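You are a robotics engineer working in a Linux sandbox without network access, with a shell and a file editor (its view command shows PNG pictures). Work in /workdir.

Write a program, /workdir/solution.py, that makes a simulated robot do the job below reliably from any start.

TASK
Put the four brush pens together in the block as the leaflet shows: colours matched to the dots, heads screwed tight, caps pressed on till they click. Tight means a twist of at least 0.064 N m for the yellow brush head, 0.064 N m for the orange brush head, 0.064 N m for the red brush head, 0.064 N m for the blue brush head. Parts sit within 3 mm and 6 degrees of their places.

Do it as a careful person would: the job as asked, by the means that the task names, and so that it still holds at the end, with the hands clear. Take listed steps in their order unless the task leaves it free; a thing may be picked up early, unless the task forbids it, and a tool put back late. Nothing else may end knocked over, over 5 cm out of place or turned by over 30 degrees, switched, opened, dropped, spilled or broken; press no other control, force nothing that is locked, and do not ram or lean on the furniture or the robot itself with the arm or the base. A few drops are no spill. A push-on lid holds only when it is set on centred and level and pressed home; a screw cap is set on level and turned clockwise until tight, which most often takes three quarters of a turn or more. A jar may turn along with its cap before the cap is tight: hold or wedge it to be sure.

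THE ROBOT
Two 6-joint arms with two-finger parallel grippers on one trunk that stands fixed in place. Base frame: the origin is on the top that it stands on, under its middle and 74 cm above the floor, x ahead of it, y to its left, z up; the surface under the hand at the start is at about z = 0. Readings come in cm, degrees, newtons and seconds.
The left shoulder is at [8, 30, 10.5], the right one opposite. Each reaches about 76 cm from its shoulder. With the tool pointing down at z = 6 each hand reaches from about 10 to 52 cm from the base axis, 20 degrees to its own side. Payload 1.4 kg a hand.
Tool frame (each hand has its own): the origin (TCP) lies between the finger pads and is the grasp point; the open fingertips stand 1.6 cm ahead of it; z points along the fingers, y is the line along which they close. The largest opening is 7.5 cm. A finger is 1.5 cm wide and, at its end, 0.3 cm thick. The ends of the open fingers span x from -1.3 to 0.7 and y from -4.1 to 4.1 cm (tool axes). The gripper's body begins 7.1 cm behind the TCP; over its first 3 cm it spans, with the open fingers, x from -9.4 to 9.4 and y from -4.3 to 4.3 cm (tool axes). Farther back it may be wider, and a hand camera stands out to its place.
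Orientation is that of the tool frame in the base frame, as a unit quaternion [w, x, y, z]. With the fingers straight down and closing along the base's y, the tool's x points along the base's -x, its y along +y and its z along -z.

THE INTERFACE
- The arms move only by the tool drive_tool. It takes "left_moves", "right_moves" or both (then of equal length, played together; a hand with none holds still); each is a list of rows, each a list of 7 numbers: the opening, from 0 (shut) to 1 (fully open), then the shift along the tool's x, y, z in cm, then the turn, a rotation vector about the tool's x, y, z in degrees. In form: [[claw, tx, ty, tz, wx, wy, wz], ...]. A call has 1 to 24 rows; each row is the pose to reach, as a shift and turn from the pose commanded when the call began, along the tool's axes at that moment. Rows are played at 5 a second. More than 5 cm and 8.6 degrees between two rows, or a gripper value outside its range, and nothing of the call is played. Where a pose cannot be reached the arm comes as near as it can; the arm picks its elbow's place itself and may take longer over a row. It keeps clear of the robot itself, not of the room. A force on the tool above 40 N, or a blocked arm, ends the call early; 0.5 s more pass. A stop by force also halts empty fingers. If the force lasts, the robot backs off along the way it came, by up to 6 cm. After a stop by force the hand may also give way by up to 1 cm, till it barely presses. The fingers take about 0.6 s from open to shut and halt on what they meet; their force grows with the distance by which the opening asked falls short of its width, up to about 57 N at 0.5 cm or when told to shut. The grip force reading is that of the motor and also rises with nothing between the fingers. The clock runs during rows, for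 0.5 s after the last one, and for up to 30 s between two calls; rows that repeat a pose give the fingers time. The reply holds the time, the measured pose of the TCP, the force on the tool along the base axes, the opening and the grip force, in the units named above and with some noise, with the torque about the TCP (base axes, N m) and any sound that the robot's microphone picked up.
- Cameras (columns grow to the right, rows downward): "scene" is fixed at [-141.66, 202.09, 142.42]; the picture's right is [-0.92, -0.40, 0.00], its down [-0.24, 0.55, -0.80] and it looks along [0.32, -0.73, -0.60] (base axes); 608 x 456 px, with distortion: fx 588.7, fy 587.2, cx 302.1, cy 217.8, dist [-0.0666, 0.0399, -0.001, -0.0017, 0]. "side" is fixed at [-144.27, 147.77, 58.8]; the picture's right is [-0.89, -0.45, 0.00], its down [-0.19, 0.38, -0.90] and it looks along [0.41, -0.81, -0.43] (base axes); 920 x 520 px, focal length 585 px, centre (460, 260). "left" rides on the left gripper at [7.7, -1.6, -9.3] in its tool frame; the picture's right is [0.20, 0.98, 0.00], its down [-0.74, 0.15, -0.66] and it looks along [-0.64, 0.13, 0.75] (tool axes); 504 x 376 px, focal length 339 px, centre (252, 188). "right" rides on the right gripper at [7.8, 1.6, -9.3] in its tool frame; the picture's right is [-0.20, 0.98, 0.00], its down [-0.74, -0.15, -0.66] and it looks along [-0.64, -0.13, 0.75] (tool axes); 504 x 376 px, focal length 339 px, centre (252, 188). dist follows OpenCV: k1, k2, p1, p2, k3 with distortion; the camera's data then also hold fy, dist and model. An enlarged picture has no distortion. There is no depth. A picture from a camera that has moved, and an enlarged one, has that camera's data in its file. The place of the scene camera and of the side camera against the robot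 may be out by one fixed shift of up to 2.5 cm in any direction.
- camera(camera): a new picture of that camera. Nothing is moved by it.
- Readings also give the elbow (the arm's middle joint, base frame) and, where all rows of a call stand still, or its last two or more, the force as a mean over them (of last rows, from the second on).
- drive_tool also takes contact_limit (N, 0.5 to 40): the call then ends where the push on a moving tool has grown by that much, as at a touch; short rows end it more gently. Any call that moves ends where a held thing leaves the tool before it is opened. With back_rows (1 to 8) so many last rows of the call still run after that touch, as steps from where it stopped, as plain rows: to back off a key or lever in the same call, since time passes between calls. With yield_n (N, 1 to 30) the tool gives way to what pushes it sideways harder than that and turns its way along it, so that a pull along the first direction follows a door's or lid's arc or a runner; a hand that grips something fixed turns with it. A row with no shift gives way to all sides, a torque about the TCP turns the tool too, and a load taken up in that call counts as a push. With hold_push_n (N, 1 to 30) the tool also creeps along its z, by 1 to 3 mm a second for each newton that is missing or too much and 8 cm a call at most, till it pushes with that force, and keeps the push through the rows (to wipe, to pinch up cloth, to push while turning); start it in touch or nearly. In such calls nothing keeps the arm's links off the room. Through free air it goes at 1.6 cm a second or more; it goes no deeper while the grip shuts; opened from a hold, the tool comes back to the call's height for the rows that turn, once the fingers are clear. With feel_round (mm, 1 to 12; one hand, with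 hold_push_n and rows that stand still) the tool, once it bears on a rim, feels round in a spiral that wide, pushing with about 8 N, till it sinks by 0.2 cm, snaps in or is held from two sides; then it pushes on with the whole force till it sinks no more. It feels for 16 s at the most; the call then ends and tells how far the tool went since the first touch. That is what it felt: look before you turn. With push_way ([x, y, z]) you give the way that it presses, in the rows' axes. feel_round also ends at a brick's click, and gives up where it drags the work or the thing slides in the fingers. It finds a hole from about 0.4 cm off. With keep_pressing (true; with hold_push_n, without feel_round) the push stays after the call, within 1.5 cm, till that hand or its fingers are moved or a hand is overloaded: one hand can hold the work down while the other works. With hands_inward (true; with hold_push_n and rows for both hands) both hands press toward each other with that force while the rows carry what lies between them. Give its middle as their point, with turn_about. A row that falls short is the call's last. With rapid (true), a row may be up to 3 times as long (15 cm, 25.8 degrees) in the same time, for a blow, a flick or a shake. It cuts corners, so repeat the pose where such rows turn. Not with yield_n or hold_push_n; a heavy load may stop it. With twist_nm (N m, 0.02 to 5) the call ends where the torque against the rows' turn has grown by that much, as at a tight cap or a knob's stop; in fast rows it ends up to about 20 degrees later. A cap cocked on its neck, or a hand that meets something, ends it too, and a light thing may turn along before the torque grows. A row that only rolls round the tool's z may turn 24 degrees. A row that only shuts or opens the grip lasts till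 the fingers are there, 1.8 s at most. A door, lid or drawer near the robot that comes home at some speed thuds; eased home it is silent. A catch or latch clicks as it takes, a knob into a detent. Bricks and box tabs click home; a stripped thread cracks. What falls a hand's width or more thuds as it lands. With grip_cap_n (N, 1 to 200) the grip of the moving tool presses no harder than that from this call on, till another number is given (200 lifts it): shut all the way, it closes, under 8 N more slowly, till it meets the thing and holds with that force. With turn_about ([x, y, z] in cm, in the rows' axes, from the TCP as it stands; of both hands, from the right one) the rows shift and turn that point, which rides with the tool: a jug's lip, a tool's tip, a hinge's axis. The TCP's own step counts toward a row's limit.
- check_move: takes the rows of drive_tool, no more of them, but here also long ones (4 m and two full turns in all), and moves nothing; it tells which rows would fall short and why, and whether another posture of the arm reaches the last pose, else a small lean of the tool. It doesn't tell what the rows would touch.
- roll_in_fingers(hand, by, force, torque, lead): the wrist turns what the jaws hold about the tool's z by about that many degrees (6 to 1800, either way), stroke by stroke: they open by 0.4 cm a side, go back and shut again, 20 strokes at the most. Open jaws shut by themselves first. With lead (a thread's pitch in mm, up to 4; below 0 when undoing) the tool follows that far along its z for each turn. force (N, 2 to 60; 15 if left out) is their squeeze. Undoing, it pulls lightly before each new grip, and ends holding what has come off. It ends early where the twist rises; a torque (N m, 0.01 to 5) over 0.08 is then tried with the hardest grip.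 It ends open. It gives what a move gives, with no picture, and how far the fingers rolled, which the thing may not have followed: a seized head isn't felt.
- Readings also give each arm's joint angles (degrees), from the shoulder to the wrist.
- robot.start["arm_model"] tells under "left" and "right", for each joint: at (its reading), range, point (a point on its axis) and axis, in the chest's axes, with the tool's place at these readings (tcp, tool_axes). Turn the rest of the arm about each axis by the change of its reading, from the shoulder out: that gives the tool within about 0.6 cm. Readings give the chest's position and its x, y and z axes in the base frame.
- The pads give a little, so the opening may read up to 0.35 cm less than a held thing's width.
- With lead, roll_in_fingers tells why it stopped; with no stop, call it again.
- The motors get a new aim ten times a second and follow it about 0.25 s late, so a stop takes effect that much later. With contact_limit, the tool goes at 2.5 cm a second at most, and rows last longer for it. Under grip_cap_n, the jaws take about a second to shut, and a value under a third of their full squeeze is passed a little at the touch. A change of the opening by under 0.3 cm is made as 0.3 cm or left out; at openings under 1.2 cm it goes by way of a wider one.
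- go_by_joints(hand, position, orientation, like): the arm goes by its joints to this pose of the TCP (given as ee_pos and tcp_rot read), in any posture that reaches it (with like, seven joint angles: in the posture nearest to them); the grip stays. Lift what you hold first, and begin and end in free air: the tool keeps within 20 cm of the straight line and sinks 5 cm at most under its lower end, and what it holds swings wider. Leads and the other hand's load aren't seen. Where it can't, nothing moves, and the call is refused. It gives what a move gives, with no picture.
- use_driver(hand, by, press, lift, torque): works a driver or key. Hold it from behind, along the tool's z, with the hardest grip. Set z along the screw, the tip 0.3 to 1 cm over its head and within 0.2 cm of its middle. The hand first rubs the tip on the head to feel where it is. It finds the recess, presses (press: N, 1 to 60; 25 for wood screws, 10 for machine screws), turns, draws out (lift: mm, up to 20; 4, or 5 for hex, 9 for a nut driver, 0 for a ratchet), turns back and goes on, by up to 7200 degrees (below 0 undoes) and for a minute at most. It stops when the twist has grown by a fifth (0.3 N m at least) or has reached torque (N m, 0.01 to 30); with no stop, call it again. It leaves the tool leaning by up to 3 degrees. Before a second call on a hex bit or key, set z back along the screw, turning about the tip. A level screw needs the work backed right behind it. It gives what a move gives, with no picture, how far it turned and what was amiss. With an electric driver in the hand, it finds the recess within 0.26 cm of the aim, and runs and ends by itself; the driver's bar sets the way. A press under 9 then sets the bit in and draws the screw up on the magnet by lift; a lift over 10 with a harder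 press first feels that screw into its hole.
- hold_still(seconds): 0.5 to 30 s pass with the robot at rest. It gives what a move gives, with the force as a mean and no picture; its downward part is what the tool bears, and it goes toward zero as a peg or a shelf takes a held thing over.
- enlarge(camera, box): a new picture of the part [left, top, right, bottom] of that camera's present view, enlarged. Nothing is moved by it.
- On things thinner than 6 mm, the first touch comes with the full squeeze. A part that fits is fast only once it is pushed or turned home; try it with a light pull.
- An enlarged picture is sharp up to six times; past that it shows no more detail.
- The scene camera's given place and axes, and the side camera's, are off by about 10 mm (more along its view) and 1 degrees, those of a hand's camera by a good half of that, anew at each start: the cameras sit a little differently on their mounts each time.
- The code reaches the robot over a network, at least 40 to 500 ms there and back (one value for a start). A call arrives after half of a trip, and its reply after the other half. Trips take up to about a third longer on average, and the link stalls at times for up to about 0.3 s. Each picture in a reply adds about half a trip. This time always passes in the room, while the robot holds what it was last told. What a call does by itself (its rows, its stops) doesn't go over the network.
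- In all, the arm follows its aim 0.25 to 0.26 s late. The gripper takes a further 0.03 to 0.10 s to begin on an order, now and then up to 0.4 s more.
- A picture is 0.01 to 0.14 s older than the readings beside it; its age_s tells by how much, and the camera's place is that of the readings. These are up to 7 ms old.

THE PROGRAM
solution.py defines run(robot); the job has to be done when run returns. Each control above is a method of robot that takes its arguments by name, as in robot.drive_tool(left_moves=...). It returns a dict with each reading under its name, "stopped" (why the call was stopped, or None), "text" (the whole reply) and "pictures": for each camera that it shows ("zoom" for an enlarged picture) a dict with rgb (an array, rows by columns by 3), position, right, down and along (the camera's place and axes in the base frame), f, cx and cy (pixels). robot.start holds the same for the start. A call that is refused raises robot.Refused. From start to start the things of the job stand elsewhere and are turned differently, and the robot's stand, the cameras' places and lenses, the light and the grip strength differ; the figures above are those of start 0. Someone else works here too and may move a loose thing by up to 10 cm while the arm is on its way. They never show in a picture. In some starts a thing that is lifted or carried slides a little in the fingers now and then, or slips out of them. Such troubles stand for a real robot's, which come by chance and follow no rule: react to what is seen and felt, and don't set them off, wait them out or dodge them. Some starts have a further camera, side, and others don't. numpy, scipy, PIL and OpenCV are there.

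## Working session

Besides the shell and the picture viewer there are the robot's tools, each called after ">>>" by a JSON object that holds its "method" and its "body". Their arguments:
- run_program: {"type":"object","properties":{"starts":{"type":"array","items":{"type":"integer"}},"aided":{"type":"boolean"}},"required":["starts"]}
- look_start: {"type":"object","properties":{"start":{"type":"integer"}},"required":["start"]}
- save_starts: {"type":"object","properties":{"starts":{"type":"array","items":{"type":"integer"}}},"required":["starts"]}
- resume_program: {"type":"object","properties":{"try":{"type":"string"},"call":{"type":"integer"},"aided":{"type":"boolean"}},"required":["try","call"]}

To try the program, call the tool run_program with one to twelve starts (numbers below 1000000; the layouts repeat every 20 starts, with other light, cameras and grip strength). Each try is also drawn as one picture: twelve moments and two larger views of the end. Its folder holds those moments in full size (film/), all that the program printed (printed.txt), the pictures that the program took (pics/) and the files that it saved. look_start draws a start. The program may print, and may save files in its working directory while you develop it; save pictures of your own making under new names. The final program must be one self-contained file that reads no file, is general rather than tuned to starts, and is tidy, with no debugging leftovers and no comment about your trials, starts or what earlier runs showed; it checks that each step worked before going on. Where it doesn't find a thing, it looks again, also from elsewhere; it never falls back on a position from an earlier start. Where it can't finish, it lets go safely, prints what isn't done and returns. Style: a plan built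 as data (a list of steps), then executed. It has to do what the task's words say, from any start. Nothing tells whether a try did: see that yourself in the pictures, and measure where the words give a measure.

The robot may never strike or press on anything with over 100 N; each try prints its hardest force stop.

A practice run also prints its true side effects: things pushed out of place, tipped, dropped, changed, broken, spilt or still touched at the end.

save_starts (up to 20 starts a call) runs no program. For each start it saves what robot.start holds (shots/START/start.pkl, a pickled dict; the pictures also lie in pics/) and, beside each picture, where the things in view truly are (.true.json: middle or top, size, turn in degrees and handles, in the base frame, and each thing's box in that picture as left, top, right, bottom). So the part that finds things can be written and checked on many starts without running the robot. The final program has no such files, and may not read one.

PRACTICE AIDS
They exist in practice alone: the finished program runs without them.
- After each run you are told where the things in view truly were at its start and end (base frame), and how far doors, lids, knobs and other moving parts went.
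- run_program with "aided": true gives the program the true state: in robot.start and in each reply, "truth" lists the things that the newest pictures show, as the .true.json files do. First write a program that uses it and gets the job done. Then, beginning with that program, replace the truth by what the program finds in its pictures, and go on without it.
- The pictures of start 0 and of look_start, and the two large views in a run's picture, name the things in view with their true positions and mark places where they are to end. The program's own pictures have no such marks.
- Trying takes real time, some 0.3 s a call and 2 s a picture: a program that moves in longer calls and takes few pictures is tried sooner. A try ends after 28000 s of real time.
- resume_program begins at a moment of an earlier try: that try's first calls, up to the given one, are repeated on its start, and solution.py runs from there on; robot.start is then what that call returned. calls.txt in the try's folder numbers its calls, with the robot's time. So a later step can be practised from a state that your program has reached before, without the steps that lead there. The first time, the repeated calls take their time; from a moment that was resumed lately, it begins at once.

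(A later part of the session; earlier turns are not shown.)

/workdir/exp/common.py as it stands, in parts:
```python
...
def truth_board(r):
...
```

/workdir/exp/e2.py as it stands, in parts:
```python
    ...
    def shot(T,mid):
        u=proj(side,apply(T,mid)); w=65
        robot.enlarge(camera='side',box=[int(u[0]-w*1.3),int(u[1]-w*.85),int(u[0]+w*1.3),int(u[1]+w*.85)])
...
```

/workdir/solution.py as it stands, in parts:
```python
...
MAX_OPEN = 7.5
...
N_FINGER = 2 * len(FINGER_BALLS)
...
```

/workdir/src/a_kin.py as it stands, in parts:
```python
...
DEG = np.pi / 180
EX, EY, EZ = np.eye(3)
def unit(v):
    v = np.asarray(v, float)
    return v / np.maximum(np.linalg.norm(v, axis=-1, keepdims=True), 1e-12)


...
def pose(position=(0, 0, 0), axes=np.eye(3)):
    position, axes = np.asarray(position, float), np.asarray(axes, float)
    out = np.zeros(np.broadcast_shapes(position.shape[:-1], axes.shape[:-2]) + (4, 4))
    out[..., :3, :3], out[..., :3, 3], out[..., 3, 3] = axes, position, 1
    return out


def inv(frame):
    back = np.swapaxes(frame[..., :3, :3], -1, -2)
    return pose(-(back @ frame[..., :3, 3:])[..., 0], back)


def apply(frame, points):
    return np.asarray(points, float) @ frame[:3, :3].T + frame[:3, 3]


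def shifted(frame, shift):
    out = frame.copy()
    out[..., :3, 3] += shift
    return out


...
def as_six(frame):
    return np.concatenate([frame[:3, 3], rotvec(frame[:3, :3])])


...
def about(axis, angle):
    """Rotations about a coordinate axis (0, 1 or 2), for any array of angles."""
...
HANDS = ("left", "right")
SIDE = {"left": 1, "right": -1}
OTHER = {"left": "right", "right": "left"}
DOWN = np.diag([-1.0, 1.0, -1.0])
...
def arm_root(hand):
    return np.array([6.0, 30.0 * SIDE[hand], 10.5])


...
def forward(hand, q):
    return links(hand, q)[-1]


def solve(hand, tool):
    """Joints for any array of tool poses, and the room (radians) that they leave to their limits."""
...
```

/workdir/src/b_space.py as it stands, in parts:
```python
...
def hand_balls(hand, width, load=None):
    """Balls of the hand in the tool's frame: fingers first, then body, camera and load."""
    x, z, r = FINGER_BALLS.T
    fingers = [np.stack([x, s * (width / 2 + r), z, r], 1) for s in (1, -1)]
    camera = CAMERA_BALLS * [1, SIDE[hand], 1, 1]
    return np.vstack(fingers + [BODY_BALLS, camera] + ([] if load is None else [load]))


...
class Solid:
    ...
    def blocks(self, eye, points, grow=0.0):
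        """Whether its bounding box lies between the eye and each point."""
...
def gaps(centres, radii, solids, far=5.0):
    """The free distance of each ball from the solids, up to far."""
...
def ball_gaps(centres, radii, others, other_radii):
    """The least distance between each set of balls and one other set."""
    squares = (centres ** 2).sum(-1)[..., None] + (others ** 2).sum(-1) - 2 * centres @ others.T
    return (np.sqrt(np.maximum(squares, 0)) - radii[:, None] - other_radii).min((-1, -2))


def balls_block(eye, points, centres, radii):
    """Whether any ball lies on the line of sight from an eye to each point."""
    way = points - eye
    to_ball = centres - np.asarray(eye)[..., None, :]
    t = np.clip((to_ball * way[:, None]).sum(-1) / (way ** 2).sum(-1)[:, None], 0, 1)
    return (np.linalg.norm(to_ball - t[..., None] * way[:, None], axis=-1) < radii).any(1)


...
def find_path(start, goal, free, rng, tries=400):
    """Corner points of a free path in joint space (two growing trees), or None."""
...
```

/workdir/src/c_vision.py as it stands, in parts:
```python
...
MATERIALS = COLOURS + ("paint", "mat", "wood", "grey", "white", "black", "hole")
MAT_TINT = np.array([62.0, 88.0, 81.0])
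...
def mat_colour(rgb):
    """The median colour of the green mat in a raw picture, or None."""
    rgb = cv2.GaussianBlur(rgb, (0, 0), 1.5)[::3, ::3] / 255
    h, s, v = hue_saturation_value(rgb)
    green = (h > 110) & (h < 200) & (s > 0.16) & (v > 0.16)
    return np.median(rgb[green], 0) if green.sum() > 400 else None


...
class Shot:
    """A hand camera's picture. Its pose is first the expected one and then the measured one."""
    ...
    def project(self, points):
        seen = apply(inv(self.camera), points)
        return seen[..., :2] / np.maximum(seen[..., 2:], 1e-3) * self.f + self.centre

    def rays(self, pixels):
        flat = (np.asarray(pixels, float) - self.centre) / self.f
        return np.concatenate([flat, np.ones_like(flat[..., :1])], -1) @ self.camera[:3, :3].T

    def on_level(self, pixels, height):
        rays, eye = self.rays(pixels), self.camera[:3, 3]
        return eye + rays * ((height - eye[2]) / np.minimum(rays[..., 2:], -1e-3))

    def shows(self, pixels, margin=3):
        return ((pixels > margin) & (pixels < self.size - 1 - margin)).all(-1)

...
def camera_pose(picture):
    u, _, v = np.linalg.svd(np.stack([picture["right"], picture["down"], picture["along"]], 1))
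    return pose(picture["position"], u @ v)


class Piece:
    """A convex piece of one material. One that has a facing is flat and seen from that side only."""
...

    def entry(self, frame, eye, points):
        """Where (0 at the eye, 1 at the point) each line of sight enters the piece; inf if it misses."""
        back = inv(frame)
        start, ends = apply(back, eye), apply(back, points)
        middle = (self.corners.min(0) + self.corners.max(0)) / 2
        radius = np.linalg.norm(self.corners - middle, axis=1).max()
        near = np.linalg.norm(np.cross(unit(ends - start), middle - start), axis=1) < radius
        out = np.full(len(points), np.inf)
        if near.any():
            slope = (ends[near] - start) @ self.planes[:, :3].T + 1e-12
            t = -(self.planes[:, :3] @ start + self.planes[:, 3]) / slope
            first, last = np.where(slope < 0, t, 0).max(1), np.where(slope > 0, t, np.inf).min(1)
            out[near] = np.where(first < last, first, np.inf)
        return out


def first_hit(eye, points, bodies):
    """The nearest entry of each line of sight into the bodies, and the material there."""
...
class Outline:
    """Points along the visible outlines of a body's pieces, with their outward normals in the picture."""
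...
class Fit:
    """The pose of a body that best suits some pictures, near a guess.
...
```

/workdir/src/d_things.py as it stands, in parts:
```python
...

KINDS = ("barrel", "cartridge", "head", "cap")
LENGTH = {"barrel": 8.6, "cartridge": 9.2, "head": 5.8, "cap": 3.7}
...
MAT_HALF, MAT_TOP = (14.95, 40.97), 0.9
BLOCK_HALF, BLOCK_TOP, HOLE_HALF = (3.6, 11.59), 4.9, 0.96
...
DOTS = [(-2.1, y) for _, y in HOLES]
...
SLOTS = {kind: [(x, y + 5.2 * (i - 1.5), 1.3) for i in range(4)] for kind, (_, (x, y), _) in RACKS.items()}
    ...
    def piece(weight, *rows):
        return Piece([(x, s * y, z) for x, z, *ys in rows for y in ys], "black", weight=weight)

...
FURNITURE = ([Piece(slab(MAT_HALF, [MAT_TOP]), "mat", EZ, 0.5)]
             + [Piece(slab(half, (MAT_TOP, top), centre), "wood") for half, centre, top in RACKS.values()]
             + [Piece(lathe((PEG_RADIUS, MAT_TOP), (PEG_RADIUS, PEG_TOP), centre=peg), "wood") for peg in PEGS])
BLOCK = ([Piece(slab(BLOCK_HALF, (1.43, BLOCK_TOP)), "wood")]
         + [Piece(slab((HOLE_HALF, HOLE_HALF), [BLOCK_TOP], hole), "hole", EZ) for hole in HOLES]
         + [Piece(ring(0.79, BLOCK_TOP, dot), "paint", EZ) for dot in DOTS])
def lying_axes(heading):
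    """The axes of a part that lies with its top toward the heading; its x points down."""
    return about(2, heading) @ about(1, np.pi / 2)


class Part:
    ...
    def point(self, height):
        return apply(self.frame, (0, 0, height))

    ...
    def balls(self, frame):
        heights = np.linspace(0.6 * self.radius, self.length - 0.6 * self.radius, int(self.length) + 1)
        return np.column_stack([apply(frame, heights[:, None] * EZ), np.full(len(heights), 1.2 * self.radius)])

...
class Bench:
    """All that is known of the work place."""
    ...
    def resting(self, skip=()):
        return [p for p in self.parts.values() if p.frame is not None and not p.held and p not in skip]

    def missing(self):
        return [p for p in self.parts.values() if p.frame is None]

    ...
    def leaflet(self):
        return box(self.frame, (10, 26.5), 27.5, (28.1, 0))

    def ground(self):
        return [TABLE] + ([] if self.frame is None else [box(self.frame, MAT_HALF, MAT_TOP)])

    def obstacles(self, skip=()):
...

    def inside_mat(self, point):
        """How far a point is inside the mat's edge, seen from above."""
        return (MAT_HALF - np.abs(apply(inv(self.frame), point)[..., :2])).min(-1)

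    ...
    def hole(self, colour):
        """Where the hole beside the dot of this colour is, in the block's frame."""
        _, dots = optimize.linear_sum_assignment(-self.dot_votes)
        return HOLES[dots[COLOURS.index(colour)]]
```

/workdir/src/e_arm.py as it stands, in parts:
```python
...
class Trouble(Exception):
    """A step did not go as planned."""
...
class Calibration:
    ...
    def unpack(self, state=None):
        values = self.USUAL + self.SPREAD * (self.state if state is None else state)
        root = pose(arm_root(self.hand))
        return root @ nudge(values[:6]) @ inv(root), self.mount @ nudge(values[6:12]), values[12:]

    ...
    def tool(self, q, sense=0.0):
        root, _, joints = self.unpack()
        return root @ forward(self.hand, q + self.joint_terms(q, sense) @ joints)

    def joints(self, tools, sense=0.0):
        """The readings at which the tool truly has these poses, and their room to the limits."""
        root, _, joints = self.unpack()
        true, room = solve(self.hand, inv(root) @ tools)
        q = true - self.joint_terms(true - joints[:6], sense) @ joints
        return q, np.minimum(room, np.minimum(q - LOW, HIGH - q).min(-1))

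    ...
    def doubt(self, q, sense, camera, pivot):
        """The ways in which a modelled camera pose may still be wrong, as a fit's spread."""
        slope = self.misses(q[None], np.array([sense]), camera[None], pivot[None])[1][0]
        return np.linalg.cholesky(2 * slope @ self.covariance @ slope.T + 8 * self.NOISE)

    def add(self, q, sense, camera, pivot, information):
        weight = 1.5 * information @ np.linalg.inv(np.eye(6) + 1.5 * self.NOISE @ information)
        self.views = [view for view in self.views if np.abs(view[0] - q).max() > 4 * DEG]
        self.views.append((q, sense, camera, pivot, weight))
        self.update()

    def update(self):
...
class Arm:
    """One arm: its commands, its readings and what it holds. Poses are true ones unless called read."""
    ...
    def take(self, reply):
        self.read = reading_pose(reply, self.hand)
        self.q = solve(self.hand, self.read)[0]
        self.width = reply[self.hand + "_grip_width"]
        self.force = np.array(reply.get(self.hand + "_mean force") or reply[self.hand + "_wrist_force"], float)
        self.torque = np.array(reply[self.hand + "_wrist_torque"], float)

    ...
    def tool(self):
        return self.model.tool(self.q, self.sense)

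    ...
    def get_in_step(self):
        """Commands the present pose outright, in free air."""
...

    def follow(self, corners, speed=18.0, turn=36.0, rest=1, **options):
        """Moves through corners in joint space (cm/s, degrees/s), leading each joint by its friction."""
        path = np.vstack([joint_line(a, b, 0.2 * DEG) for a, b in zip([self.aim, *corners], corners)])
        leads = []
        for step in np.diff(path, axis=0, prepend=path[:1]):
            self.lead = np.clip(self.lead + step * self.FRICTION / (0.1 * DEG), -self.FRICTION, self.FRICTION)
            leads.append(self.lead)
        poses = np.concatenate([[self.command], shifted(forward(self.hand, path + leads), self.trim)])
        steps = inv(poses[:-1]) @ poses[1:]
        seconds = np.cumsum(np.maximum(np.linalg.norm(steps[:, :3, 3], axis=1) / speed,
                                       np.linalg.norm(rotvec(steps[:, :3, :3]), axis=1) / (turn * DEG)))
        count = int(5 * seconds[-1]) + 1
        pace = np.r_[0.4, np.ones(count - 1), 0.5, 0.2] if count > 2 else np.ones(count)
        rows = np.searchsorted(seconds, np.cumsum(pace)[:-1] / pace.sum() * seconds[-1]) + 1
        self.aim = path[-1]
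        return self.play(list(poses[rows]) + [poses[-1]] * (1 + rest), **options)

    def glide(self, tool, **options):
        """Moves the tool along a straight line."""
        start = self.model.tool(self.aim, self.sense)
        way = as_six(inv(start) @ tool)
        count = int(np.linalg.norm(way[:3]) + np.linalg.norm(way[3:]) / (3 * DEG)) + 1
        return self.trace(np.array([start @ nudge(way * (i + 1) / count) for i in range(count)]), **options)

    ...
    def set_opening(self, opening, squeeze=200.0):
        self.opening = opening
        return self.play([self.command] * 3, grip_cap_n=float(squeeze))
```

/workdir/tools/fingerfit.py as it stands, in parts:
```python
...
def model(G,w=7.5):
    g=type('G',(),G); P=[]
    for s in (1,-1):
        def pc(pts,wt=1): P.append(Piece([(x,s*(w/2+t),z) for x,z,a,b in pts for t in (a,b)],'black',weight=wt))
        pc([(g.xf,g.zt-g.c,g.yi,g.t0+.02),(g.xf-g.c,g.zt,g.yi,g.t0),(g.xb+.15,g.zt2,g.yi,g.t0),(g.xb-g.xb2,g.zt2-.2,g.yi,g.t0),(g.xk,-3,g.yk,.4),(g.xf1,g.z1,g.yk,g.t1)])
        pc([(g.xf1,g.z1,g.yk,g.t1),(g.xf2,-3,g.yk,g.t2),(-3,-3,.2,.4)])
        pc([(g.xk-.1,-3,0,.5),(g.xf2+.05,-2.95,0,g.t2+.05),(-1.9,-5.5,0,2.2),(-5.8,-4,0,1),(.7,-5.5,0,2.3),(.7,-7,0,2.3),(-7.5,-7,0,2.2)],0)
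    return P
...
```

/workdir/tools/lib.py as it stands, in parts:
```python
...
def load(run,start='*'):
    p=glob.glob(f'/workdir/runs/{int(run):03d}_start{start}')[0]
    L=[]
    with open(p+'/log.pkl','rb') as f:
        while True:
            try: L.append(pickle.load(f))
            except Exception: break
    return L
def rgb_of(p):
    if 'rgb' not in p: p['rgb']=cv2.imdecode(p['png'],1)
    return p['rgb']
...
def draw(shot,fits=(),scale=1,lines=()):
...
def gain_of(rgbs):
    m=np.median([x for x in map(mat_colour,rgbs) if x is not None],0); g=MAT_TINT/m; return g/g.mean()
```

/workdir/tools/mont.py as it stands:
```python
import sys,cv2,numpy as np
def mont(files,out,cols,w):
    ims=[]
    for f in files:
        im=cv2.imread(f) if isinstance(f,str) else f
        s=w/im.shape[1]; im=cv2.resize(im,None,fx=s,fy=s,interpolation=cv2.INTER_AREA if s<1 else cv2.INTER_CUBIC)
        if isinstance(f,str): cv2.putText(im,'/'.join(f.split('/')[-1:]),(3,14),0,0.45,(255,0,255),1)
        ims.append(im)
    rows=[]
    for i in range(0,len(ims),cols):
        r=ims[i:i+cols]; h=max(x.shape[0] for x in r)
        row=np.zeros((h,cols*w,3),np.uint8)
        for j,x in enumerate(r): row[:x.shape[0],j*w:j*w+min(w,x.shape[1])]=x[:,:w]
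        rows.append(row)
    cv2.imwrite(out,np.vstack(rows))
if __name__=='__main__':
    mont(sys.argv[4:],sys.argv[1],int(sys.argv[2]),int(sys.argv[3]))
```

```bash
cd /workdir && sed -i 's/speed=18.0, turn=36.0/speed=18.0, turn=34.0/; s/joint_line(a, b, 0.2 \* DEG)/joint_line(a, b, 0.1 * DEG)/' src/e_arm.py && cat > src/f_find.py <<'E'


# ------------------------------------------------------------ finding things

PAINTED_AT = {"barrel": 4.3, "cartridge": 3.4, "head": 3.3, "cap": 1.85}


def blobs(shot, colour):
    """The pixels of each patch of a colour, largest first."""
    mask = cv2.morphologyEx((shot.maps[..., COLOURS.index(colour)] > 0.5).astype(np.uint8), cv2.MORPH_OPEN,
                            np.ones((3, 3), np.uint8))
    _, labels, stats, _ = cv2.connectedComponentsWithStats(mask)
    order = [i for i in np.argsort(-stats[:, cv2.CC_STAT_AREA]) if i and stats[i, cv2.CC_STAT_AREA] >= 25]
    return [np.argwhere(labels == i)[:, ::-1].astype(float) for i in order[:24]]


def block_guesses(shot):
    """Poses of the block that would make pairs of colour patches its dots, likeliest first."""
    spots = []
    for blob in (blob for colour in COLOURS for blob in blobs(shot, colour)):
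        points = shot.on_level(blob, BLOCK_TOP)
        if 0.25 < points[:, :2].std(0).min() and points[:, :2].std(0).max() < 0.6:
            spots.append(points.mean(0))
    dots, guesses = np.column_stack([DOTS, np.full(len(DOTS), BLOCK_TOP)]), []
    for (a, b), (i, j) in itertools.product(itertools.permutations(spots, 2), ((0, 3), (0, 2), (1, 3))):
        if a[1] - b[1] > abs(a[0] - b[0]) and abs(np.linalg.norm(a - b) / (dots[i, 1] - dots[j, 1]) - 1) < 0.17:
            axes = about(2, np.arctan2(b[0] - a[0], a[1] - b[1]))
            frame = pose((a + b) / 2 - axes @ (dots[i] + dots[j]) / 2, axes)
            misses = np.linalg.norm(apply(frame, dots)[:, None] - spots, axis=2).min(1)
            if (misses < 1.8).sum() >= 3:
                guesses.append((np.minimum(misses, 3).sum(), frame))
    return [frame for _, frame in sorted(guesses, key=lambda guess: guess[0])[:4]]


def find_block(shot):
    """The block's pose, level on the table, from a picture whose own pose may be rough; or None."""
    spread = np.r_[[0.8] * 3, [3.5 * DEG] * 3]
    fits = [Fit([shot], BLOCK, guess, spread, apply(shot.camera, 12 * EZ)) for guess in block_guesses(shot)]
    fits = [fit for fit in fits if fit.match > 0.6 and fit.count > 120]
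    if not fits:
        return None
    frame = max(fits, key=lambda fit: fit.count).frame
    return pose(apply(frame, BLOCK_TOP * EZ) * (1, 1, 0), about(2, np.arctan2(-frame[0, 1], frame[1, 1])))


def in_sight(shot, points, bodies, margin=8):
    return shot.shows(shot.project(points), margin) & (
        first_hit(shot.camera[:3, 3], points, bodies + shot.covers)[0] > 0.99)


def read_dots(shot, bench):
    dots = apply(bench.block, np.column_stack([DOTS, np.full(len(DOTS), BLOCK_TOP)]))
    suits = shot.suits(shot.project(dots), np.arange(len(COLOURS))[:, None])
    bench.dot_votes += suits * in_sight(shot, dots, bench.bodies())


def part_guesses(shot, bench, part, blob):
    """Poses in which a part could show this patch of its colour, each with how far it may be off."""
    centre, painted, eye = blob.mean(0), PAINTED_AT[part.kind], shot.camera[:3, 3]
    for slot in SLOTS.get(part.kind, ()):
        frame = bench.frame @ pose(slot)
        axis = apply(frame, np.linspace(2, part.length, 12)[:, None] * EZ)
        if np.linalg.norm(np.cross(axis - eye, unit(shot.rays(centre))), axis=1).min() < 1.2:
            return [(frame, part.spread(frame, (0.1, 0.1, 0.02), 0.6))]
    if np.isfinite(first_hit(eye, shot.on_level(centre[None], 0.0), bench.unseen_slots())[0][0]):
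        return []
    level = bench.level(shot.on_level(centre, MAT_TOP + part.radius))
    lying = [pose(shot.on_level(centre, level + part.radius), lying_axes(heading)) @ pose(-painted * EZ)
             for heading in np.arange(0, 360, 15) * DEG]
    standing = pose(shot.on_level(centre, bench.level(shot.on_level(centre, MAT_TOP + painted)) + painted) - painted * EZ)

    def promise(frame):
        line = Outline(shot, part.pieces, frame)
        inner, outer = (shot.suits(line.pixels + s * line.normals, line.material) for s in (-2, 3))
        return (inner * (1 - 0.85 * outer)).sum() / (len(line) + 10)

    best = max(lying, key=promise)
    return [(best, part.spread(best, (0.3, 0.3, 0.05), (10, 5, 2))),
            (standing, part.spread(standing, (0.3, 0.3, 0.05), (1, 1, 25)))]


def recognise(shot, bench):
    """Gives a pose to each missing part that the picture shows."""
    eye = shot.camera[:3, 3]
    for colour, blob in [(c, blob) for c in {p.colour: 0 for p in bench.missing()} for blob in blobs(shot, c)]:
        spot, ends = shot.on_level(blob.mean(0)[None], 2.0), shot.on_level(blob[::1 + len(blob) // 60], 0.0)
        if np.linalg.norm(spot - eye) > 48 or bench.leaflet.blocks(eye, shot.on_level(blob.mean(0)[None], 2.0))[0]:
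            continue
        bodies = bench.bodies()
        dots = shot.project(apply(bench.block, np.column_stack([DOTS, np.full(len(DOTS), BLOCK_TOP)])))
        if ((first_hit(eye, ends, bodies)[1] == COLOURS.index(colour)).mean() > 0.4
                or np.linalg.norm(dots - blob.mean(0), axis=1).min() < 8):
            continue
        found = []
        for part in (part for part in bench.missing() if part.colour == colour):
            for guess, spread in part_guesses(shot, bench, part, blob):
                fit = Fit([shot], part.pieces, guess, spread, apply(guess, PAINTED_AT[part.kind] * EZ), bodies, 3.0)
                covered = (first_hit(eye, ends, [(part.pieces, fit.frame)])[1] == COLOURS.index(colour)).mean()
                if fit.seen > 0.4 and fit.count > 20:
                    found.append((fit.match * covered, part, fit))
        score, part, fit = max(found, key=lambda entry: entry[0], default=(0, None, None))
        if score > 0.55:
            part.frame = fit.frame
E
python - <<'E'
s=open('/workdir/src/d_things.py').read()
s=s.replace('''    def inside_mat(self''','''    def unseen_slots(self):
        """Stand-ins for what may still stand unseen in the racks."""
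        unseen, feet = {part.kind for part in self.missing()}, [part.point(0) for part in self.resting()]
        frames = [(kind, self.frame @ pose(slot)) for kind in unseen & set(SLOTS) for slot in SLOTS[kind]]
        return [(self.parts[kind, COLOURS[0]].pieces, frame) for kind, frame in frames
                if all(np.linalg.norm(foot - frame[:3, 3]) > 1 for foot in feet)]

    def inside_mat(self''')
open('/workdir/src/d_things.py','w').write(s)
E
cat >> tools/lib.py <<'E'
NAMES={'barrel':'pen barrel','cartridge':'ink cartridge','head':'brush head','cap':'brush cap'}
def true_frame(t,kind):
    R=lying_axes((t['yaw']-90)*DEG)@about(1,(t['tilt']-90)*DEG) if t['tilt']>30 else about(2,t['yaw']*DEG)
    return pose(t['centre'],R)@pose([0,0,-LENGTH[kind]/2])
E
cat > /tmp/a.py <<'E'
exec(open('/workdir/tools/lib.py').read())
import time
for st in (0,1,7):
    L=load(7,st); T={}
    for n,k,r in L: T.update({x['name']:x for x in r.get('truth',[])})
    class R: start=L[0][2]
    arms={h:Arm(R,h) for h in HANDS}; b=Bench(); b.frame=b.block=truth_board(L[0][2]); good=bad=flip=0; nb=0; tt=np.zeros(3); seen=set()
    for n,k,r in L:
        if 'left_ee_pos' in r: [a.take(r) for a in arms.values()]
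        if n!='camera': continue
        a=arms[k['camera']]; p=r['pictures'][a.hand]; a.tints.append(rgb_of(p)); t0=time.time()
        s=Shot(p,gain_of(a.tints[:4]),a.tool@a.model.unpack()[1]); s.covers=[x for m in arms.values() for x in m.bodies()]
        if len(a.tints)<3:
            f=find_block(s); print(a.hand,None if f is None else as_six(inv(b.frame)@f)[[0,1,5]]/[1,1,DEG],end=' ')
        t0=time.time(); pv=a.tool[:3,3]
        f=Fit([s],FURNITURE+BLOCK,b.frame,a.model.doubt(a.q,0.,s.camera,pv),pv)
        s.camera=b.frame@inv(f.frame)@s.camera; t1=time.time(); a.model.add(a.q,0.,s.camera,pv,f.information); t2=time.time()
        for P in b.parts.values(): P.frame=None
        recognise(s,b); read_dots(s,b); tt+=[t1-t0,t2-t1,time.time()-t2]
        for P in b.resting():
            t=T.get(P.colour+' '+NAMES[P.kind])
            if not t: continue
            e=np.linalg.norm(P.middle-t['centre']); c=P.frame[:3,2]@true_frame(t,P.kind)[:3,2]
            if e>.6 or abs(c)<.95: bad+=1; print('\n',len(a.tints),a.hand,P.name,P.middle,round(e,2),round(c,2),end='')
            else: good+=1; flip+=c<0; seen.add(P.name)
    print('\n',st,good,bad,flip,len(seen),tt/44,b.dot_votes.diagonal())
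E
python /tmp/a.py
```

```text
left [-0.77 -0.82 -1.21] left [ 0.46 -0.27 -0.11] right [-0.02 -1.   -2.3 ] right [-0.21  1.04  0.73] 
 0 116 0 11 16 [0.05 0.01 2.24] [26.   32.   31.91 26.65]
left [0.35 0.8  0.63] left [-0.27 -0.75 -0.31] right [-0.43 -0.   -1.23] right [ 0.2   0.06 -0.14] 
 1 128 0 13 16 [0.05 0.01 1.58] [26.   30.66 32.12 25.35]
left [-0.44 -0.47 -0.6 ] left [ 0.2  -0.07 -0.3 ] 
 3 left red head [51.45 35.23  1.08] 1.0 1.0
 9 left red head [51.43 35.07  1.08] 0.98 1.0right [-0.38  0.18 -1.13] right [-0.89  0.61  0.14] 
 8 right red head [51.42 36.15  1.12] 1.41 0.99
 7 72 3 3 13 [0.06 0.01 1.04] [27.  29.  29.8 25. ]
```

```bash
cd /workdir && cat > src/g_cell.py <<'E'


# ---------------------------------------------------- moving about and looking

def tool_pose(position, yaw, tilt):
    return pose(position, about(2, yaw) @ about(1, -tilt) @ DOWN)


class Cell:
    """The robot and its bench."""

    def __init__(self, robot):
        self.robot, self.bench, self.rng = robot, Bench(), np.random.default_rng(0)
        self.arms = {hand: Arm(robot, hand) for hand in HANDS}
        self.first_shots = {hand: [] for hand in HANDS}

    def other(self, arm):
        return self.arms[OTHER[arm.hand]]

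    def nearest_first(self, point):
        return sorted(self.arms.values(), key=lambda arm: np.linalg.norm(point - arm_root(arm.hand)))

    def clearance(self, arm, q, width=None, alone=False):
        centres, radii = arm.balls(q, width)
        gap = gaps(centres, radii, self.bench.ground() + self.bench.obstacles()).min(1)
        if alone:
            return gap
        others, other_radii = self.other(arm).balls()
        return np.minimum(gap, ball_gaps(centres, radii, others[0], other_radii) - 1.0)

    def route(self, arm, goal):
        ends = np.array([arm.aim, goal])
        at_ends, full = self.clearance(arm, ends) - 0.15, 2.0 if len(arm.model.views) > 3 else 3.0

        def free(q):
            away = np.abs(q[:, None] - ends).max(2) / DEG
            return self.clearance(arm, q) > np.minimum(full, (at_ends + 0.04 * away).min(1))

        return find_path(*ends, free, self.rng)

    def travel(self, arm, goal):
        """Takes the arm through free air to the goal's joints; the other arm gives way."""
        self.make_room(arm, goal[None])
        if not arm.in_step:
            arm.get_in_step()
        path = self.route(arm, goal)
        if path is None:
            self.retire(self.other(arm))
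            path = self.route(arm, goal) or self.route(arm, goal)
        self.take_path(arm, path)

    def take_path(self, arm, path):
        if path is None:
            raise Trouble(f"no free way for the {arm.hand} arm")
        arm.trim = np.zeros(3)
        stopped = arm.follow(path[1:])["stopped"]
        if stopped:
            raise Trouble(f"the {arm.hand} arm was stopped on its way: {stopped}")
        lag = as_six(inv(forward(arm.hand, arm.aim)) @ arm.read)
        if np.linalg.norm(lag[:3]) > 0.6 or np.linalg.norm(lag[3:]) > 2 * DEG:
            arm.get_in_step()
            arm.follow(path[-1:])

    def make_room(self, arm, q):
        others, other_radii = self.other(arm).balls()
        if ball_gaps(*arm.balls(q), others[0], other_radii).min() < 2.5:
            self.retire(self.other(arm))

    def retire(self, arm):
        """Takes the arm back to its own side, high over the bench."""
        s = SIDE[arm.hand]
        if not arm.in_step:
            arm.get_in_step()
        self.take_path(arm, self.route(arm, solve(arm.hand, tool_pose((25, 38 * s, 21), 20 * s * DEG, 25 * DEG))[0]))

    def way_out(self, arm, tool, width):
        """The nearest pose in free air that a straight line from a pose among things leads to."""
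        back = -tool[:3, 2] if tool[2, 2] < 0.05 else EZ
        lengths = np.arange(0, 10.1, 0.5)
        tools = pose(tool[:3, 3] + unit([EZ, EZ + back, back])[:, None] * lengths[:, None], tool[:3, :3])
        q, room = arm.model.joints(tools)
        gap = self.clearance(arm, q.reshape(-1, 6), width, alone=True).reshape(room.shape)
        fine = (room > min(room[0, 0] - 1e-6, 1.5 * DEG)) & (gap > min(gap[0, 0], 0.35) - 0.15)
        worth = np.where(np.logical_and.accumulate(fine, 1), np.minimum(gap, 1.5) - 0.02 * lengths, -np.inf)
        return tools[np.unravel_index(worth.argmax(), worth.shape)]

    def back_out(self, arm):
        arm.glide(self.way_out(arm, arm.model.tool(arm.aim, arm.sense), arm.width), speed=6.0, rest=0)

    def approach(self, arm, tool, opening):
        """Brings the open hand to the start of a straight line onto a pose."""
        q = arm.model.joints(np.array([self.way_out(arm, tool, opening), tool]))[0]
        self.make_room(arm, q)
        arm.opening = arm.width = opening
        self.travel(arm, q[0])

    def viewpoint(self, arm, point, distance, elevation, cost=None, must_see=None, skip=(), avoid=None):
        """Joints that show a point to the arm's camera from within ranges of distance and elevation, or None."""
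        n, rng, other = 6000, self.rng, self.other(arm)
        up = np.arcsin(rng.uniform(*np.sin(np.array(elevation) * DEG), n))
        axes = about(2, rng.uniform(-np.pi, np.pi, n)) @ about(1, np.pi / 2 + up) @ about(2, rng.uniform(-np.pi, np.pi, n))
        sights = axes[:, :, 2]
        eyes = point - sights * rng.uniform(*distance, (n, 1))
        cameras = pose(eyes, axes @ about(0, -rng.uniform(6, 14, n) * DEG))
        tools = cameras @ inv(arm.model.unpack()[1])
        some = np.flatnonzero(solve(arm.hand, tools)[1] > 3 * DEG)
        if not len(some):
            return None
        q, room = arm.model.joints(tools[some])
        costs = np.abs(q - arm.q).max(1) + (0 if cost is None else cost(q, sights[some])) + 99 * (room < 3 * DEG)
        order = np.argsort(costs)[:min(400, (costs < 90).sum())]
        q, eyes = q[order], eyes[some][order]
        fine = self.clearance(arm, q, MAX_OPEN, alone=True) > (2.0 if len(arm.model.views) > 3 else 3.5)
        others, other_radii = other.balls(avoid)
        for target in [point] if must_see is None else must_see:
            for solid in self.bench.obstacles(skip):
                if solid.distance(target) > 0.05:
                    fine &= ~solid.blocks(target, eyes)
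        apart = fine.copy()
        if fine.any():
            for centres in others:
                apart[fine] &= ball_gaps(*arm.balls(q[fine], MAX_OPEN), centres, other_radii) > 3.5
            for target in [point] if must_see is None else must_see:
                apart &= ~balls_block(target, eyes, others[0, :len(hand_balls(other.hand, 0))], 0.3 + other_radii[:len(hand_balls(other.hand, 0))])
                apart &= ~balls_block(target, eyes, others[0, -9:], other_radii[-9:])
        fine = apart if apart.any() or avoid is not None else fine
        return q[fine.argmax()] if fine.any() else None

    def look_at(self, arms, point, distance, elevation, **wishes):
        """A picture of a point by the first of the arms that can take it, or None."""
        for arm in arms:
            q = self.viewpoint(arm, point, distance, elevation, **wishes) if arm.load is None else None
            if q is not None:
                arm.opening = arm.width = MAX_OPEN if self.clearance(arm, arm.q[None], MAX_OPEN)[0] > 0.5 else arm.opening
                self.travel(arm, q)
                if arm.opening < MAX_OPEN:
                    arm.set_opening(MAX_OPEN)
                return self.look(arm)
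        return None

    def snap(self, arm):
        picture = self.robot.camera(camera=arm.hand)["pictures"][arm.hand]
        arm.q = solve(arm.hand, camera_pose(picture) @ inv(arm.model.mount))[0]
        tint = mat_colour(picture["rgb"]) if len(arm.tints) < 10 else None
        if tint is not None:
            arm.tints.append(MAT_TINT / tint / (MAT_TINT / tint).mean())
        shot = Shot(picture, np.median(arm.tints or [np.ones(3)], 0), arm.tool @ arm.model.unpack()[1])
        shot.covers = arm.bodies() + self.other(arm).bodies()
        return shot

    def look(self, arm, shot=None):
        """Takes a picture, measures its pose on the bench and learns from that."""
        shot, bench, tool = shot or self.snap(arm), self.bench, arm.tool
        if bench.frame is None:
            return shot
        pivot = tool[:3, 3]
        parts = [(part.pieces, part.frame) for part in bench.parts.values() if part.frame is not None]
        fit = Fit([shot], FURNITURE + BLOCK, bench.frame, arm.model.doubt(arm.q, arm.sense, shot.camera, pivot),
                  pivot, parts)
        if fit.count > 60 and fit.match > 0.45:
            correction = bench.frame @ inv(fit.frame)
            shot.camera = correction @ shot.camera
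            shot.covers = arm.bodies(correction @ tool) + self.other(arm).bodies()
            arm.model.add(arm.q, arm.sense, shot.camera, pivot, fit.information)
            read_dots(shot, bench)
        return shot

    def find_bench(self):
        for x, y, distance in ((33, 3, 38), (33, -6, 34), (33, 12, 34), (28, 0, 30), (38, 0, 30), (33, 3, 42)):
            for arm in self.nearest_first(np.array([x, y, 0])):
                shot = self.look_at([arm], np.array([x, y, 4.0]), (distance - 4, distance + 4), (45, 75),
                                    cost=lambda q, sight: -3 * sight[:, 0], avoid=self.other(arm).q[None])
                self.bench.frame = self.bench.block = None if shot is None else find_block(shot)
                if self.bench.frame is not None:
                    return self.look(arm, shot)
                self.retire(arm)
        raise Trouble("the block is nowhere to be seen")

    def survey(self, arm):
        """Looks over the arm's half of the bench from varied postures, which also calibrates the arm."""
        def novelty(q, sight):
            known = np.array([view[0] for view in arm.model.views] + [arm.q])
            return -1.5 * np.minimum(np.linalg.norm(q[:, None] - known, axis=2).min(1), 1.2)

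        shots = []
        for x, y, near, low in ((0, 3, 24, 45), (2, 20, 28, 45), (-3, 33, 28, 55), (9, 30, 24, 60), (8, 26, 22, 30),
                                (-5, 14, 24, 55), (0, 2, 18, 55), (0, -3, 18, 25), (0, 0, 18, 25)):
            point = apply(self.bench.frame, (x, y * SIDE[arm.hand], 3))
            shot = self.look_at([arm], point, (near, near + 8), (low, low + 30), cost=novelty, must_see=[],
                                avoid=self.other(arm).q[None])
            if shot is not None and len(arm.model.views) > 1:
                recognise(shot, self.bench)
                shots = shots[-4:] + [shot]
        if len(arm.model.views) < 5:
            raise Trouble(f"the {arm.hand} camera does not make out the bench")
        self.find_fingers(arm, shots)
        self.retire(arm)

    def find_fingers(self, arm, shots):
        """Measures how the camera sits on the hand from the fingers in its pictures."""
        mount = arm.model.unpack()[1]
        for shot in shots:
            shot.camera, shot.covers = mount, []
        pieces = [piece.moved(frame) for pieces, frame in arm.bodies(np.eye(4)) for piece in pieces]
        fit = Fit(shots, pieces, np.eye(4), np.r_[[0.3] * 3, [0.05 * DEG] * 2, 0.5 * DEG], spacing=3.0)
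        if fit.match > 0.5:
            arm.model.fingers = inv(fit.frame) @ mount
            arm.model.update()

    def search(self, wanted, near=None):
        """Looks over the table, nearest places first, till the wanted parts are found."""
        bench = self.bench
        spots = apply(bench.frame, [(x, y, 2.0) for x in np.arange(-22, 25, 2.0) for y in np.arange(-56, 57, 2.0)])
        spots = spots[gaps(spots, 0.0, bench.obstacles()) > 0.7]
        order = np.maximum(-bench.inside_mat(spots), 0) if near is None else np.linalg.norm(spots - near, axis=1)
        times_seen = np.zeros(len(spots))
        for _ in range(30):
            if all(part.frame is not None for part in wanted):
                return
            spot = spots[(order + 14 * times_seen).argmin()]
            close = np.linalg.norm(spots - spot, axis=1)
            point = np.average(spots[close < 10], 0, 0.2 ** times_seen[close < 10])
            shot = self.look_at(self.nearest_first(spot), point, (22, 36), (40, 90), must_see=[spot],
                                cost=lambda q, sight: 4 * sight[:, 2] + self.rng.uniform(0, 1, len(q)))
            times_seen[close < 3] += 1
            if shot is not None:
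                recognise(shot, bench)
                times_seen += in_sight(shot, spots, bench.bodies(), 30) & (
                    np.linalg.norm(spots - shot.camera[:3, 3], axis=1) < 42)
        lost = [part.name for part in wanted if part.frame is None]
        if lost:
            raise Trouble("not found: " + ", ".join(lost))
E
python - <<'E'
s=open('/workdir/src/c_vision.py').read()
s=s.replace('''    def entry(self, frame''','''    def moved(self, frame):
        facing = None if self.facing is None else frame[:3, :3] @ self.facing
        return Piece(apply(frame, self.corners), MATERIALS[self.material], facing, self.weight)

    def entry(self, frame''')
open('/workdir/src/c_vision.py','w').write(s)
E
cat > src/h_grasp.py <<'E'


# ------------------------------------------------------------ planning grasps

PAD = np.array([0.0, 0.0, 0.7])
FINGER_CORNERS = np.array([(0.65, 0.0, 1.55), (-0.6, 0.0, 1.5)])
GRIPS = {  # height on the part, how far the fingertips pass its axis, and what the choice costs
    "barrel": ((7.0, 1.2, 0.0), (6.5, 0.6, 0.15)),
    "cartridge": ((8.35, 1.2, 0.0), (7.9, 0.36, 0.3)),
    "head": ((1.5, 0.8, 0.0), (2.1, 0.7, 0.2), (1.0, 0.7, 0.25)),
    "cap": ((2.1, 0.72, 0.0), (2.7, 0.65, 0.15), (1.3, 0.65, 0.2))}
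SIDE_ROOM = ((0.8, 0.0), (0.3, 0.25))  # between an open finger and the part, and its cost
LIFT = {"barrel": 3.6, "cartridge": 4.0, "head": 2.0, "cap": 2.0}
DESCENT = {"barrel": 4.2, "cartridge": 8.6, "head": 3.4, "cap": 4.2}


def grasps(kind):
    """Tool poses in a part's frame, tilted from its axis in the plane of the fingers, and their costs."""
    poses, costs = [], []
    for tilt, (height, bite, cost) in itertools.product(np.arange(-120, 121, 15) * DEG, GRIPS[kind]):
        axes, across = about(1, -tilt) @ DOWN, np.sign(tilt) * EX
        over = max(0, ((FINGER_CORNERS - PAD) @ axes.T @ across).max() - bite)
        poses.append(pose(height * EZ - axes @ PAD - over * across, axes))
        costs.append(cost + 0.1 * abs(tilt - 45 * DEG))
    return np.array(poses), np.array(costs)


GRASPS = {kind: grasps(kind) for kind in KINDS}


def spins(kind, step=15):
    return pose(axes=about(2, np.arange(0, 360, 90 if kind == "barrel" else step) * DEG))


def ease(cell, arm, tools, opening, rise, solids):
    """How well the arm can stand at each pose and rise from it: 1 at best, below 0 not at all."""
    flat = tools.reshape(-1, 4, 4)
    out = np.full(len(flat), -1.0)
    some = np.flatnonzero((flat[:, 2, 2] < 0.1) & (solve(arm.hand, flat)[1] > -4 * DEG))
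    if len(some):
        q, room = arm.model.joints(np.array([flat[some], shifted(flat[some], rise * EZ)]))
        room = room.min(0)
        some, q, room = some[room > 0], q[0, room > 0], room[room > 0]
    if len(some):
        centres, radii = arm.model.balls(q, hand_balls(arm.hand, opening))
        below, beside = gaps(centres, radii, cell.bench.ground()), gaps(centres, radii, solids, 2.5)
        scores = np.clip([(room - 1.5 * DEG) / (9 * DEG), (beside[:, :N_FINGER].min(1) - 0.05) / 0.6,
                          (below[:, :N_FINGER].min(1) - 0.12) / 0.08,
                          (np.minimum(below, beside)[:, N_FINGER:].min(1) - 0.3) / 1.7], -1, 1)
        out[some] = np.where(scores.min(0) > 0, 0.8 * scores.min(0) + 0.2 * scores.mean(0), scores.min(0))
        out[some] *= 1 - 0.05 * np.abs(q[:, 4]) - 0.02 * np.abs(q[:, 5])
    return out.reshape(tools.shape[:-2])


class Station:
    """A pose at which a part may rest, and for each hand and grasp the best way to have the hand there."""

    def __init__(self, cell, part, frame, rise, final=False):
        self.frame, self.rise, self.final = frame, rise, final
        poses, _ = GRASPS[part.kind]
        tools = frame @ spins(part.kind)[:, None] @ poses
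        slant = np.abs(tools[..., 2, 1])
        solids = cell.bench.obstacles([part])
        scores = np.full((len(HANDS), len(SIDE_ROOM)) + slant.shape, -1.0)
        for h, hand in enumerate(HANDS):
            todo = slant < 0.55
            for r, (side_room, cost) in enumerate(SIDE_ROOM):
                score = ease(cell, cell.arms[hand], tools[todo], 2 * (part.radius + side_room), rise, solids)
                scores[h, r][todo] = score * (1 - cost) * (1 - slant[todo])
                todo = todo & (scores[h, r].max(0) < 0.7) & (not final)
        scores = scores.reshape(len(HANDS), -1, len(poses))
        self.scores = scores.max(1)
        self.room_index, self.spin_index = np.divmod(scores.argmax(1), len(tools))
        self.tools = tools

    def tool(self, h, g):
        return self.tools[self.spin_index[h, g], g]

    def side_room(self, h, g):
        return SIDE_ROOM[self.room_index[h, g]][0]


class Transfer:
    """The best hand and grasp to take a part from one station to another."""

    def __init__(self, part, source, target):
        least = np.minimum(source.scores, target.scores)
        worth = np.where(least > 0, (0.8 * least + 0.1 * (source.scores + target.scores)) * (1 - GRASPS[part.kind][1]), -1)
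        h, g = np.unravel_index(worth.argmax(), worth.shape)
        self.worth, self.hand, self.source, self.target = worth[h, g], HANDS[h], source, target
        self.pick, self.place = source.tool(h, g), target.tool(h, g)
        self.pick_opening, self.place_opening = (2 * (part.radius + s.side_room(h, g)) for s in (source, target))


def waysides(cell, part):
    """Poses at which a part can be put down to be taken anew."""
    bench = cell.bench
    spots = apply(bench.frame, [(x, y, MAT_TOP + part.radius) for x in (-11, -9, 9) for y in np.arange(-30, 31, 3.0)])
    room = gaps(spots, 0.0, bench.obstacles([part]), 9.0)
    chosen = []
    for i in np.argsort(np.linalg.norm(spots - (25, 0, 0), axis=1) - 4 * np.minimum(room, 6)):
        if room[i] > part.length / 2 + 0.8 and len(chosen) < 3 and all(np.linalg.norm(spots[i] - c) > 8 for c in chosen):
            chosen.append(spots[i])
    for spot in chosen:
        yield [pose(spot, lying_axes(heading)) @ pose(-part.length / 2 * EZ) for heading in np.arange(0, 360, 30) * DEG]


def plan_transfer(cell, part, goal):
    """The first of the fewest comfortable transfers that bring a part to its goal."""
    source = Station(cell, part, part.frame, LIFT[part.kind] if abs(part.frame[2, 2]) > 0.8 else 2.0)
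    target = Station(cell, part, goal, DESCENT[part.kind], final=True)
    routes, stations = [[Transfer(part, source, target)]], []

    def value(route):
        return min(transfer.worth for transfer in route) * 0.55 ** (len(route) - 1)

    for frames in waysides(cell, part):
        if max(map(value, routes)) > 0.3:
            break
        stations += [Station(cell, part, frame, 2.0) for frame in frames]
        first = [t for t in (Transfer(part, source, station) for station in stations) if t.worth > 0]
        last = [t for t in (Transfer(part, station, target) for station in stations) if t.worth > 0]
        routes[1:] = [[a, b] if a.target is b.source else [a, Transfer(part, a.target, b.source), b]
                      for a in first for b in last]
    best = max(routes, key=lambda route: value(route) + 0.01 * np.mean([t.worth for t in route]))
    if value(best) <= 0:
        raise Trouble(f"no hand can take the {part.name} where it is")
    best[0].route = best
    return best[0]
E
cat > tools/plantest.py <<'E'
exec(open('/workdir/tools/lib.py').read())
import time
def layouts():
    out={}
    for s in sorted(map(int,os.listdir('/workdir/shots'))):
        T=out.setdefault(s%20,{})
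        for f in glob.glob(f'/workdir/shots/{s}/pics/*.true.json'):
            for t in json.load(open(f))['things']: T[t['name']]=t
    return out
class R: start=pickle.load(open('/workdir/shots/0/start.pkl','rb'))
Z={'barrel':1.9,'cartridge':2.9+.9,'head':9.9,'cap':12.7+.3}
if __name__=='__main__':
  for s,T in sorted(layouts().items()):
    c=Cell(R); b=c.bench; b.frame=b.block=truth_board({'truth':T.values()}); b.dot_votes=np.eye(4); t0=time.time(); o=[]
    for p in b.parts.values():
        t=T.get(p.colour+' '+NAMES[p.kind]); p.frame=true_frame(t,p.kind) if t else pose([0,0,-20])
    for k in KINDS:
        for col in COLOURS[::-1 if k in('barrel','head') else 1]:
            p=b.parts[k,col]; g=b.block@pose((*b.hole(col),Z[k]))
            if p.frame[2,3]>0:
                try:
                    t=plan_transfer(c,p,g); o.append('>'.join('%s%d:%d'%(x.hand[0],round(np.arctan2(-(inv(x.source.frame)@x.pick)[2,0],-(inv(x.source.frame)@x.pick)[2,2])/DEG),x.worth*10) for x in t.route))
                except Trouble: o.append('FAIL'+str(apply(inv(b.frame),p.middle).round(1)))
            p.frame=g
        o.append('|')
    print(s,*o,round(time.time()-t0))
E
python tools/plantest.py
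```

```text
0 l45:9 l45:9 l45:9 l45:9 | r45:9 r45:9 r45:9 r45:9 | l-60:7 l75:4 l120:8>l75:9 l75:7 | r-45:3 r75:9 FAIL[7.1 9.9 1.9] r75:9 | 2
1 l45:9 l45:9 l45:9 l45:9 | r45:9 r45:9 r45:9 r45:9 | r120:8>l75:8 l75:8 r-45:5 l75:6 | r60:9 r90:3 l90:9 r-75:3 | 1
2 l45:9 l45:9 l45:9 l45:9 | r45:9 r45:9 r45:9 r45:9 | l-60:4 r-75:7 l75:8 l75:5 | r45:9 r75:9 r75:9 r75:9 | 1
3 l45:9 l45:9 l45:9 l45:9 | r45:9 r45:9 r45:9 r45:9 | r-45:5 r-60:4 l75:8 r-75:6 | r-75:6 r75:9 r60:9 | 1
4 l45:9 l45:9 l45:9 l45:9 | r45:9 r45:9 r45:9 r45:9 | l60:9 l-60:7 l60:9 l60:9 | r90:7 r75:9 r75:9 FAIL[ -5.1 -34.4   1.9] | 2
5 l45:9 l45:9 l45:9 l45:9 | l45:9 r45:9 l45:9 r45:9 | FAIL[12.1 25.1  1.9] l60:9 FAIL[ 6.5 42.2  1.2] FAIL[ 4.1 33.2  1.9] | l-45:4 r-60:6 l60:9 r-105:7>r60:9 | 4
6 l45:9 l45:9 l45:9 l45:9 | l45:9 r45:9 r45:9 r45:9 | l60:9 l-60:7 l-60:4 l-75:7 | r75:7 r75:9 r75:9 r60:8 | 1
7 l45:9 l45:9 l45:9 l45:9 | l45:9 r45:9 l45:9 l45:9 | l120:8>r60:9 FAIL[14.9 24.   1.9] l105:8>r60:9 l75:8 | r-75:1>l60:9 r-60:6 FAIL[ 11.6 -23.2   1.9] r60:9 | 4
8 l45:9 l45:9 l45:9 l45:9 | r45:9 r45:9 r45:9 r45:9 | FAIL[11.7 30.6  1.9] l-45:5 r-75:5 l60:7 | r60:9 r60:9 r-75:5 | 1
9 l45:9 l45:9 l45:9 l45:9 | r45:9 r45:9 r45:9 r45:9 | l75:3 l75:7 l60:9 FAIL[12.  34.7  1.9] | r60:9 | 1
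10 l45:9 l45:9 l45:9 l45:9 | r45:9 r45:9 r45:9 r45:9 | l105:5>r-60:7 l-120:5>l75:8 l60:6 FAIL[ 4.2 26.7  1.9] | r90:7 l105:3>l90:8 r60:9 | 4
11 l45:9 l45:9 l45:9 l45:9 | l45:9 r60:9 r45:9 r45:9 | l75:8 l60:7 l90:1 l-60:7 | r-60:8>l75:9 r75:9 l90:5 r60:9 | 2
12 l45:9 l45:9 l45:9 l45:9 | r45:9 r45:9 r45:9 r45:9 | l-45:5 l-75:5 l-75:2 r-75:7 | r-60:5 r120:6>r90:9 r60:9 | 2
13 l45:9 l45:9 l45:9 l45:9 | r45:9 r45:9 r45:9 r45:9 | l-120:6>l75:9 l60:9 FAIL[-1.6 25.8  1.9] | | 2
14 l45:9 l45:9 l45:9 l45:9 | r45:9 r45:9 r45:9 r45:9 | l75:8 l-75:5 l-105:4>l60:9 l60:9 | r90:6 r75:9 l-75:6 r-105:7>l90:8 | 2
15 l45:9 l45:9 l45:9 l45:9 | r45:9 r45:9 r45:9 r45:9 | l-105:1>l60:9 l90:9>l75:9 l-45:1 l75:8 | r90:8 r60:9 r90:9 r60:9 | 3
16 l45:9 l45:9 l45:9 l45:9 | r45:9 r45:9 r45:9 r45:9 | l75:8 l75:8 l-60:7 l75:5 | r60:9 r90:6 FAIL[  4.8 -17.4   1.9] r60:9 | 2
17 l45:9 l45:9 l45:9 l45:9 | r45:9 r45:9 r45:9 r45:9 | l60:9 l-60:5 r75:4 l60:9 | r60:9 FAIL[ 11.4 -35.6   1.9] r60:9 | 2
18 l45:9 l45:9 l45:9 l45:9 | r45:9 r45:9 r45:9 r45:9 | l60:9 l-45:4 l75:8 l75:7 | r45:9 r-105:7>l90:8 | 1
19 l45:9 l45:9 l45:9 l45:9 | r45:9 r45:9 r45:9 r45:9 | l-105:3>l60:9 l-60:7 l60:7 l60:9 | r75:9 r45:9 r-90:1>l60:9 r60:9 | 3
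```

```bash
cd /workdir && cat > /tmp/a.py <<'E'
exec(open('/workdir/tools/lib.py').read())
D=pickle.load(open('/tmp/poses.pkl','rb')); ims=[[],[]]
for st in (0,1,7):
    L=load(7,st); T={}
    for n,k,r in L: T.update({x['name']:x for x in r.get('truth',[])})
    b=Bench(); b.frame=b.block=truth_board(L[0][2])
    for h in HANDS:
        P=[r['pictures'][h] for n,k,r in L if n=='camera' and k['camera']==h]; g=gain_of([rgb_of(p) for p in P])
        for p,d in zip(P,[d for d in D if d[0][:2]==(st,h)]):
            s=Shot(p,g,d[2])
            for c in COLOURS:
                t=T.get(c+' brush cap')
                if not t: continue
                F=true_frame(t,'cap'); X=np.array(t['centre']); u=s.project(X); co=-F[:3,2]@unit(s.camera[:3,3]-X)
                if s.shows(u,15) and s.suits(u,4)>.5 and abs(co)>.3 and np.linalg.norm(s.camera[:3,3]-X)<30:
                    ims[int(co>0)].append(cv2.getRectSubPix(draw(s),(80,80),(float(u[0]),float(u[1]))))
print(len(ims[0]),len(ims[1])); mont(ims[0][:12]+ims[1][:12],'view/a.png',6,200)
E
python /tmp/a.py
```

```text
11 6
```

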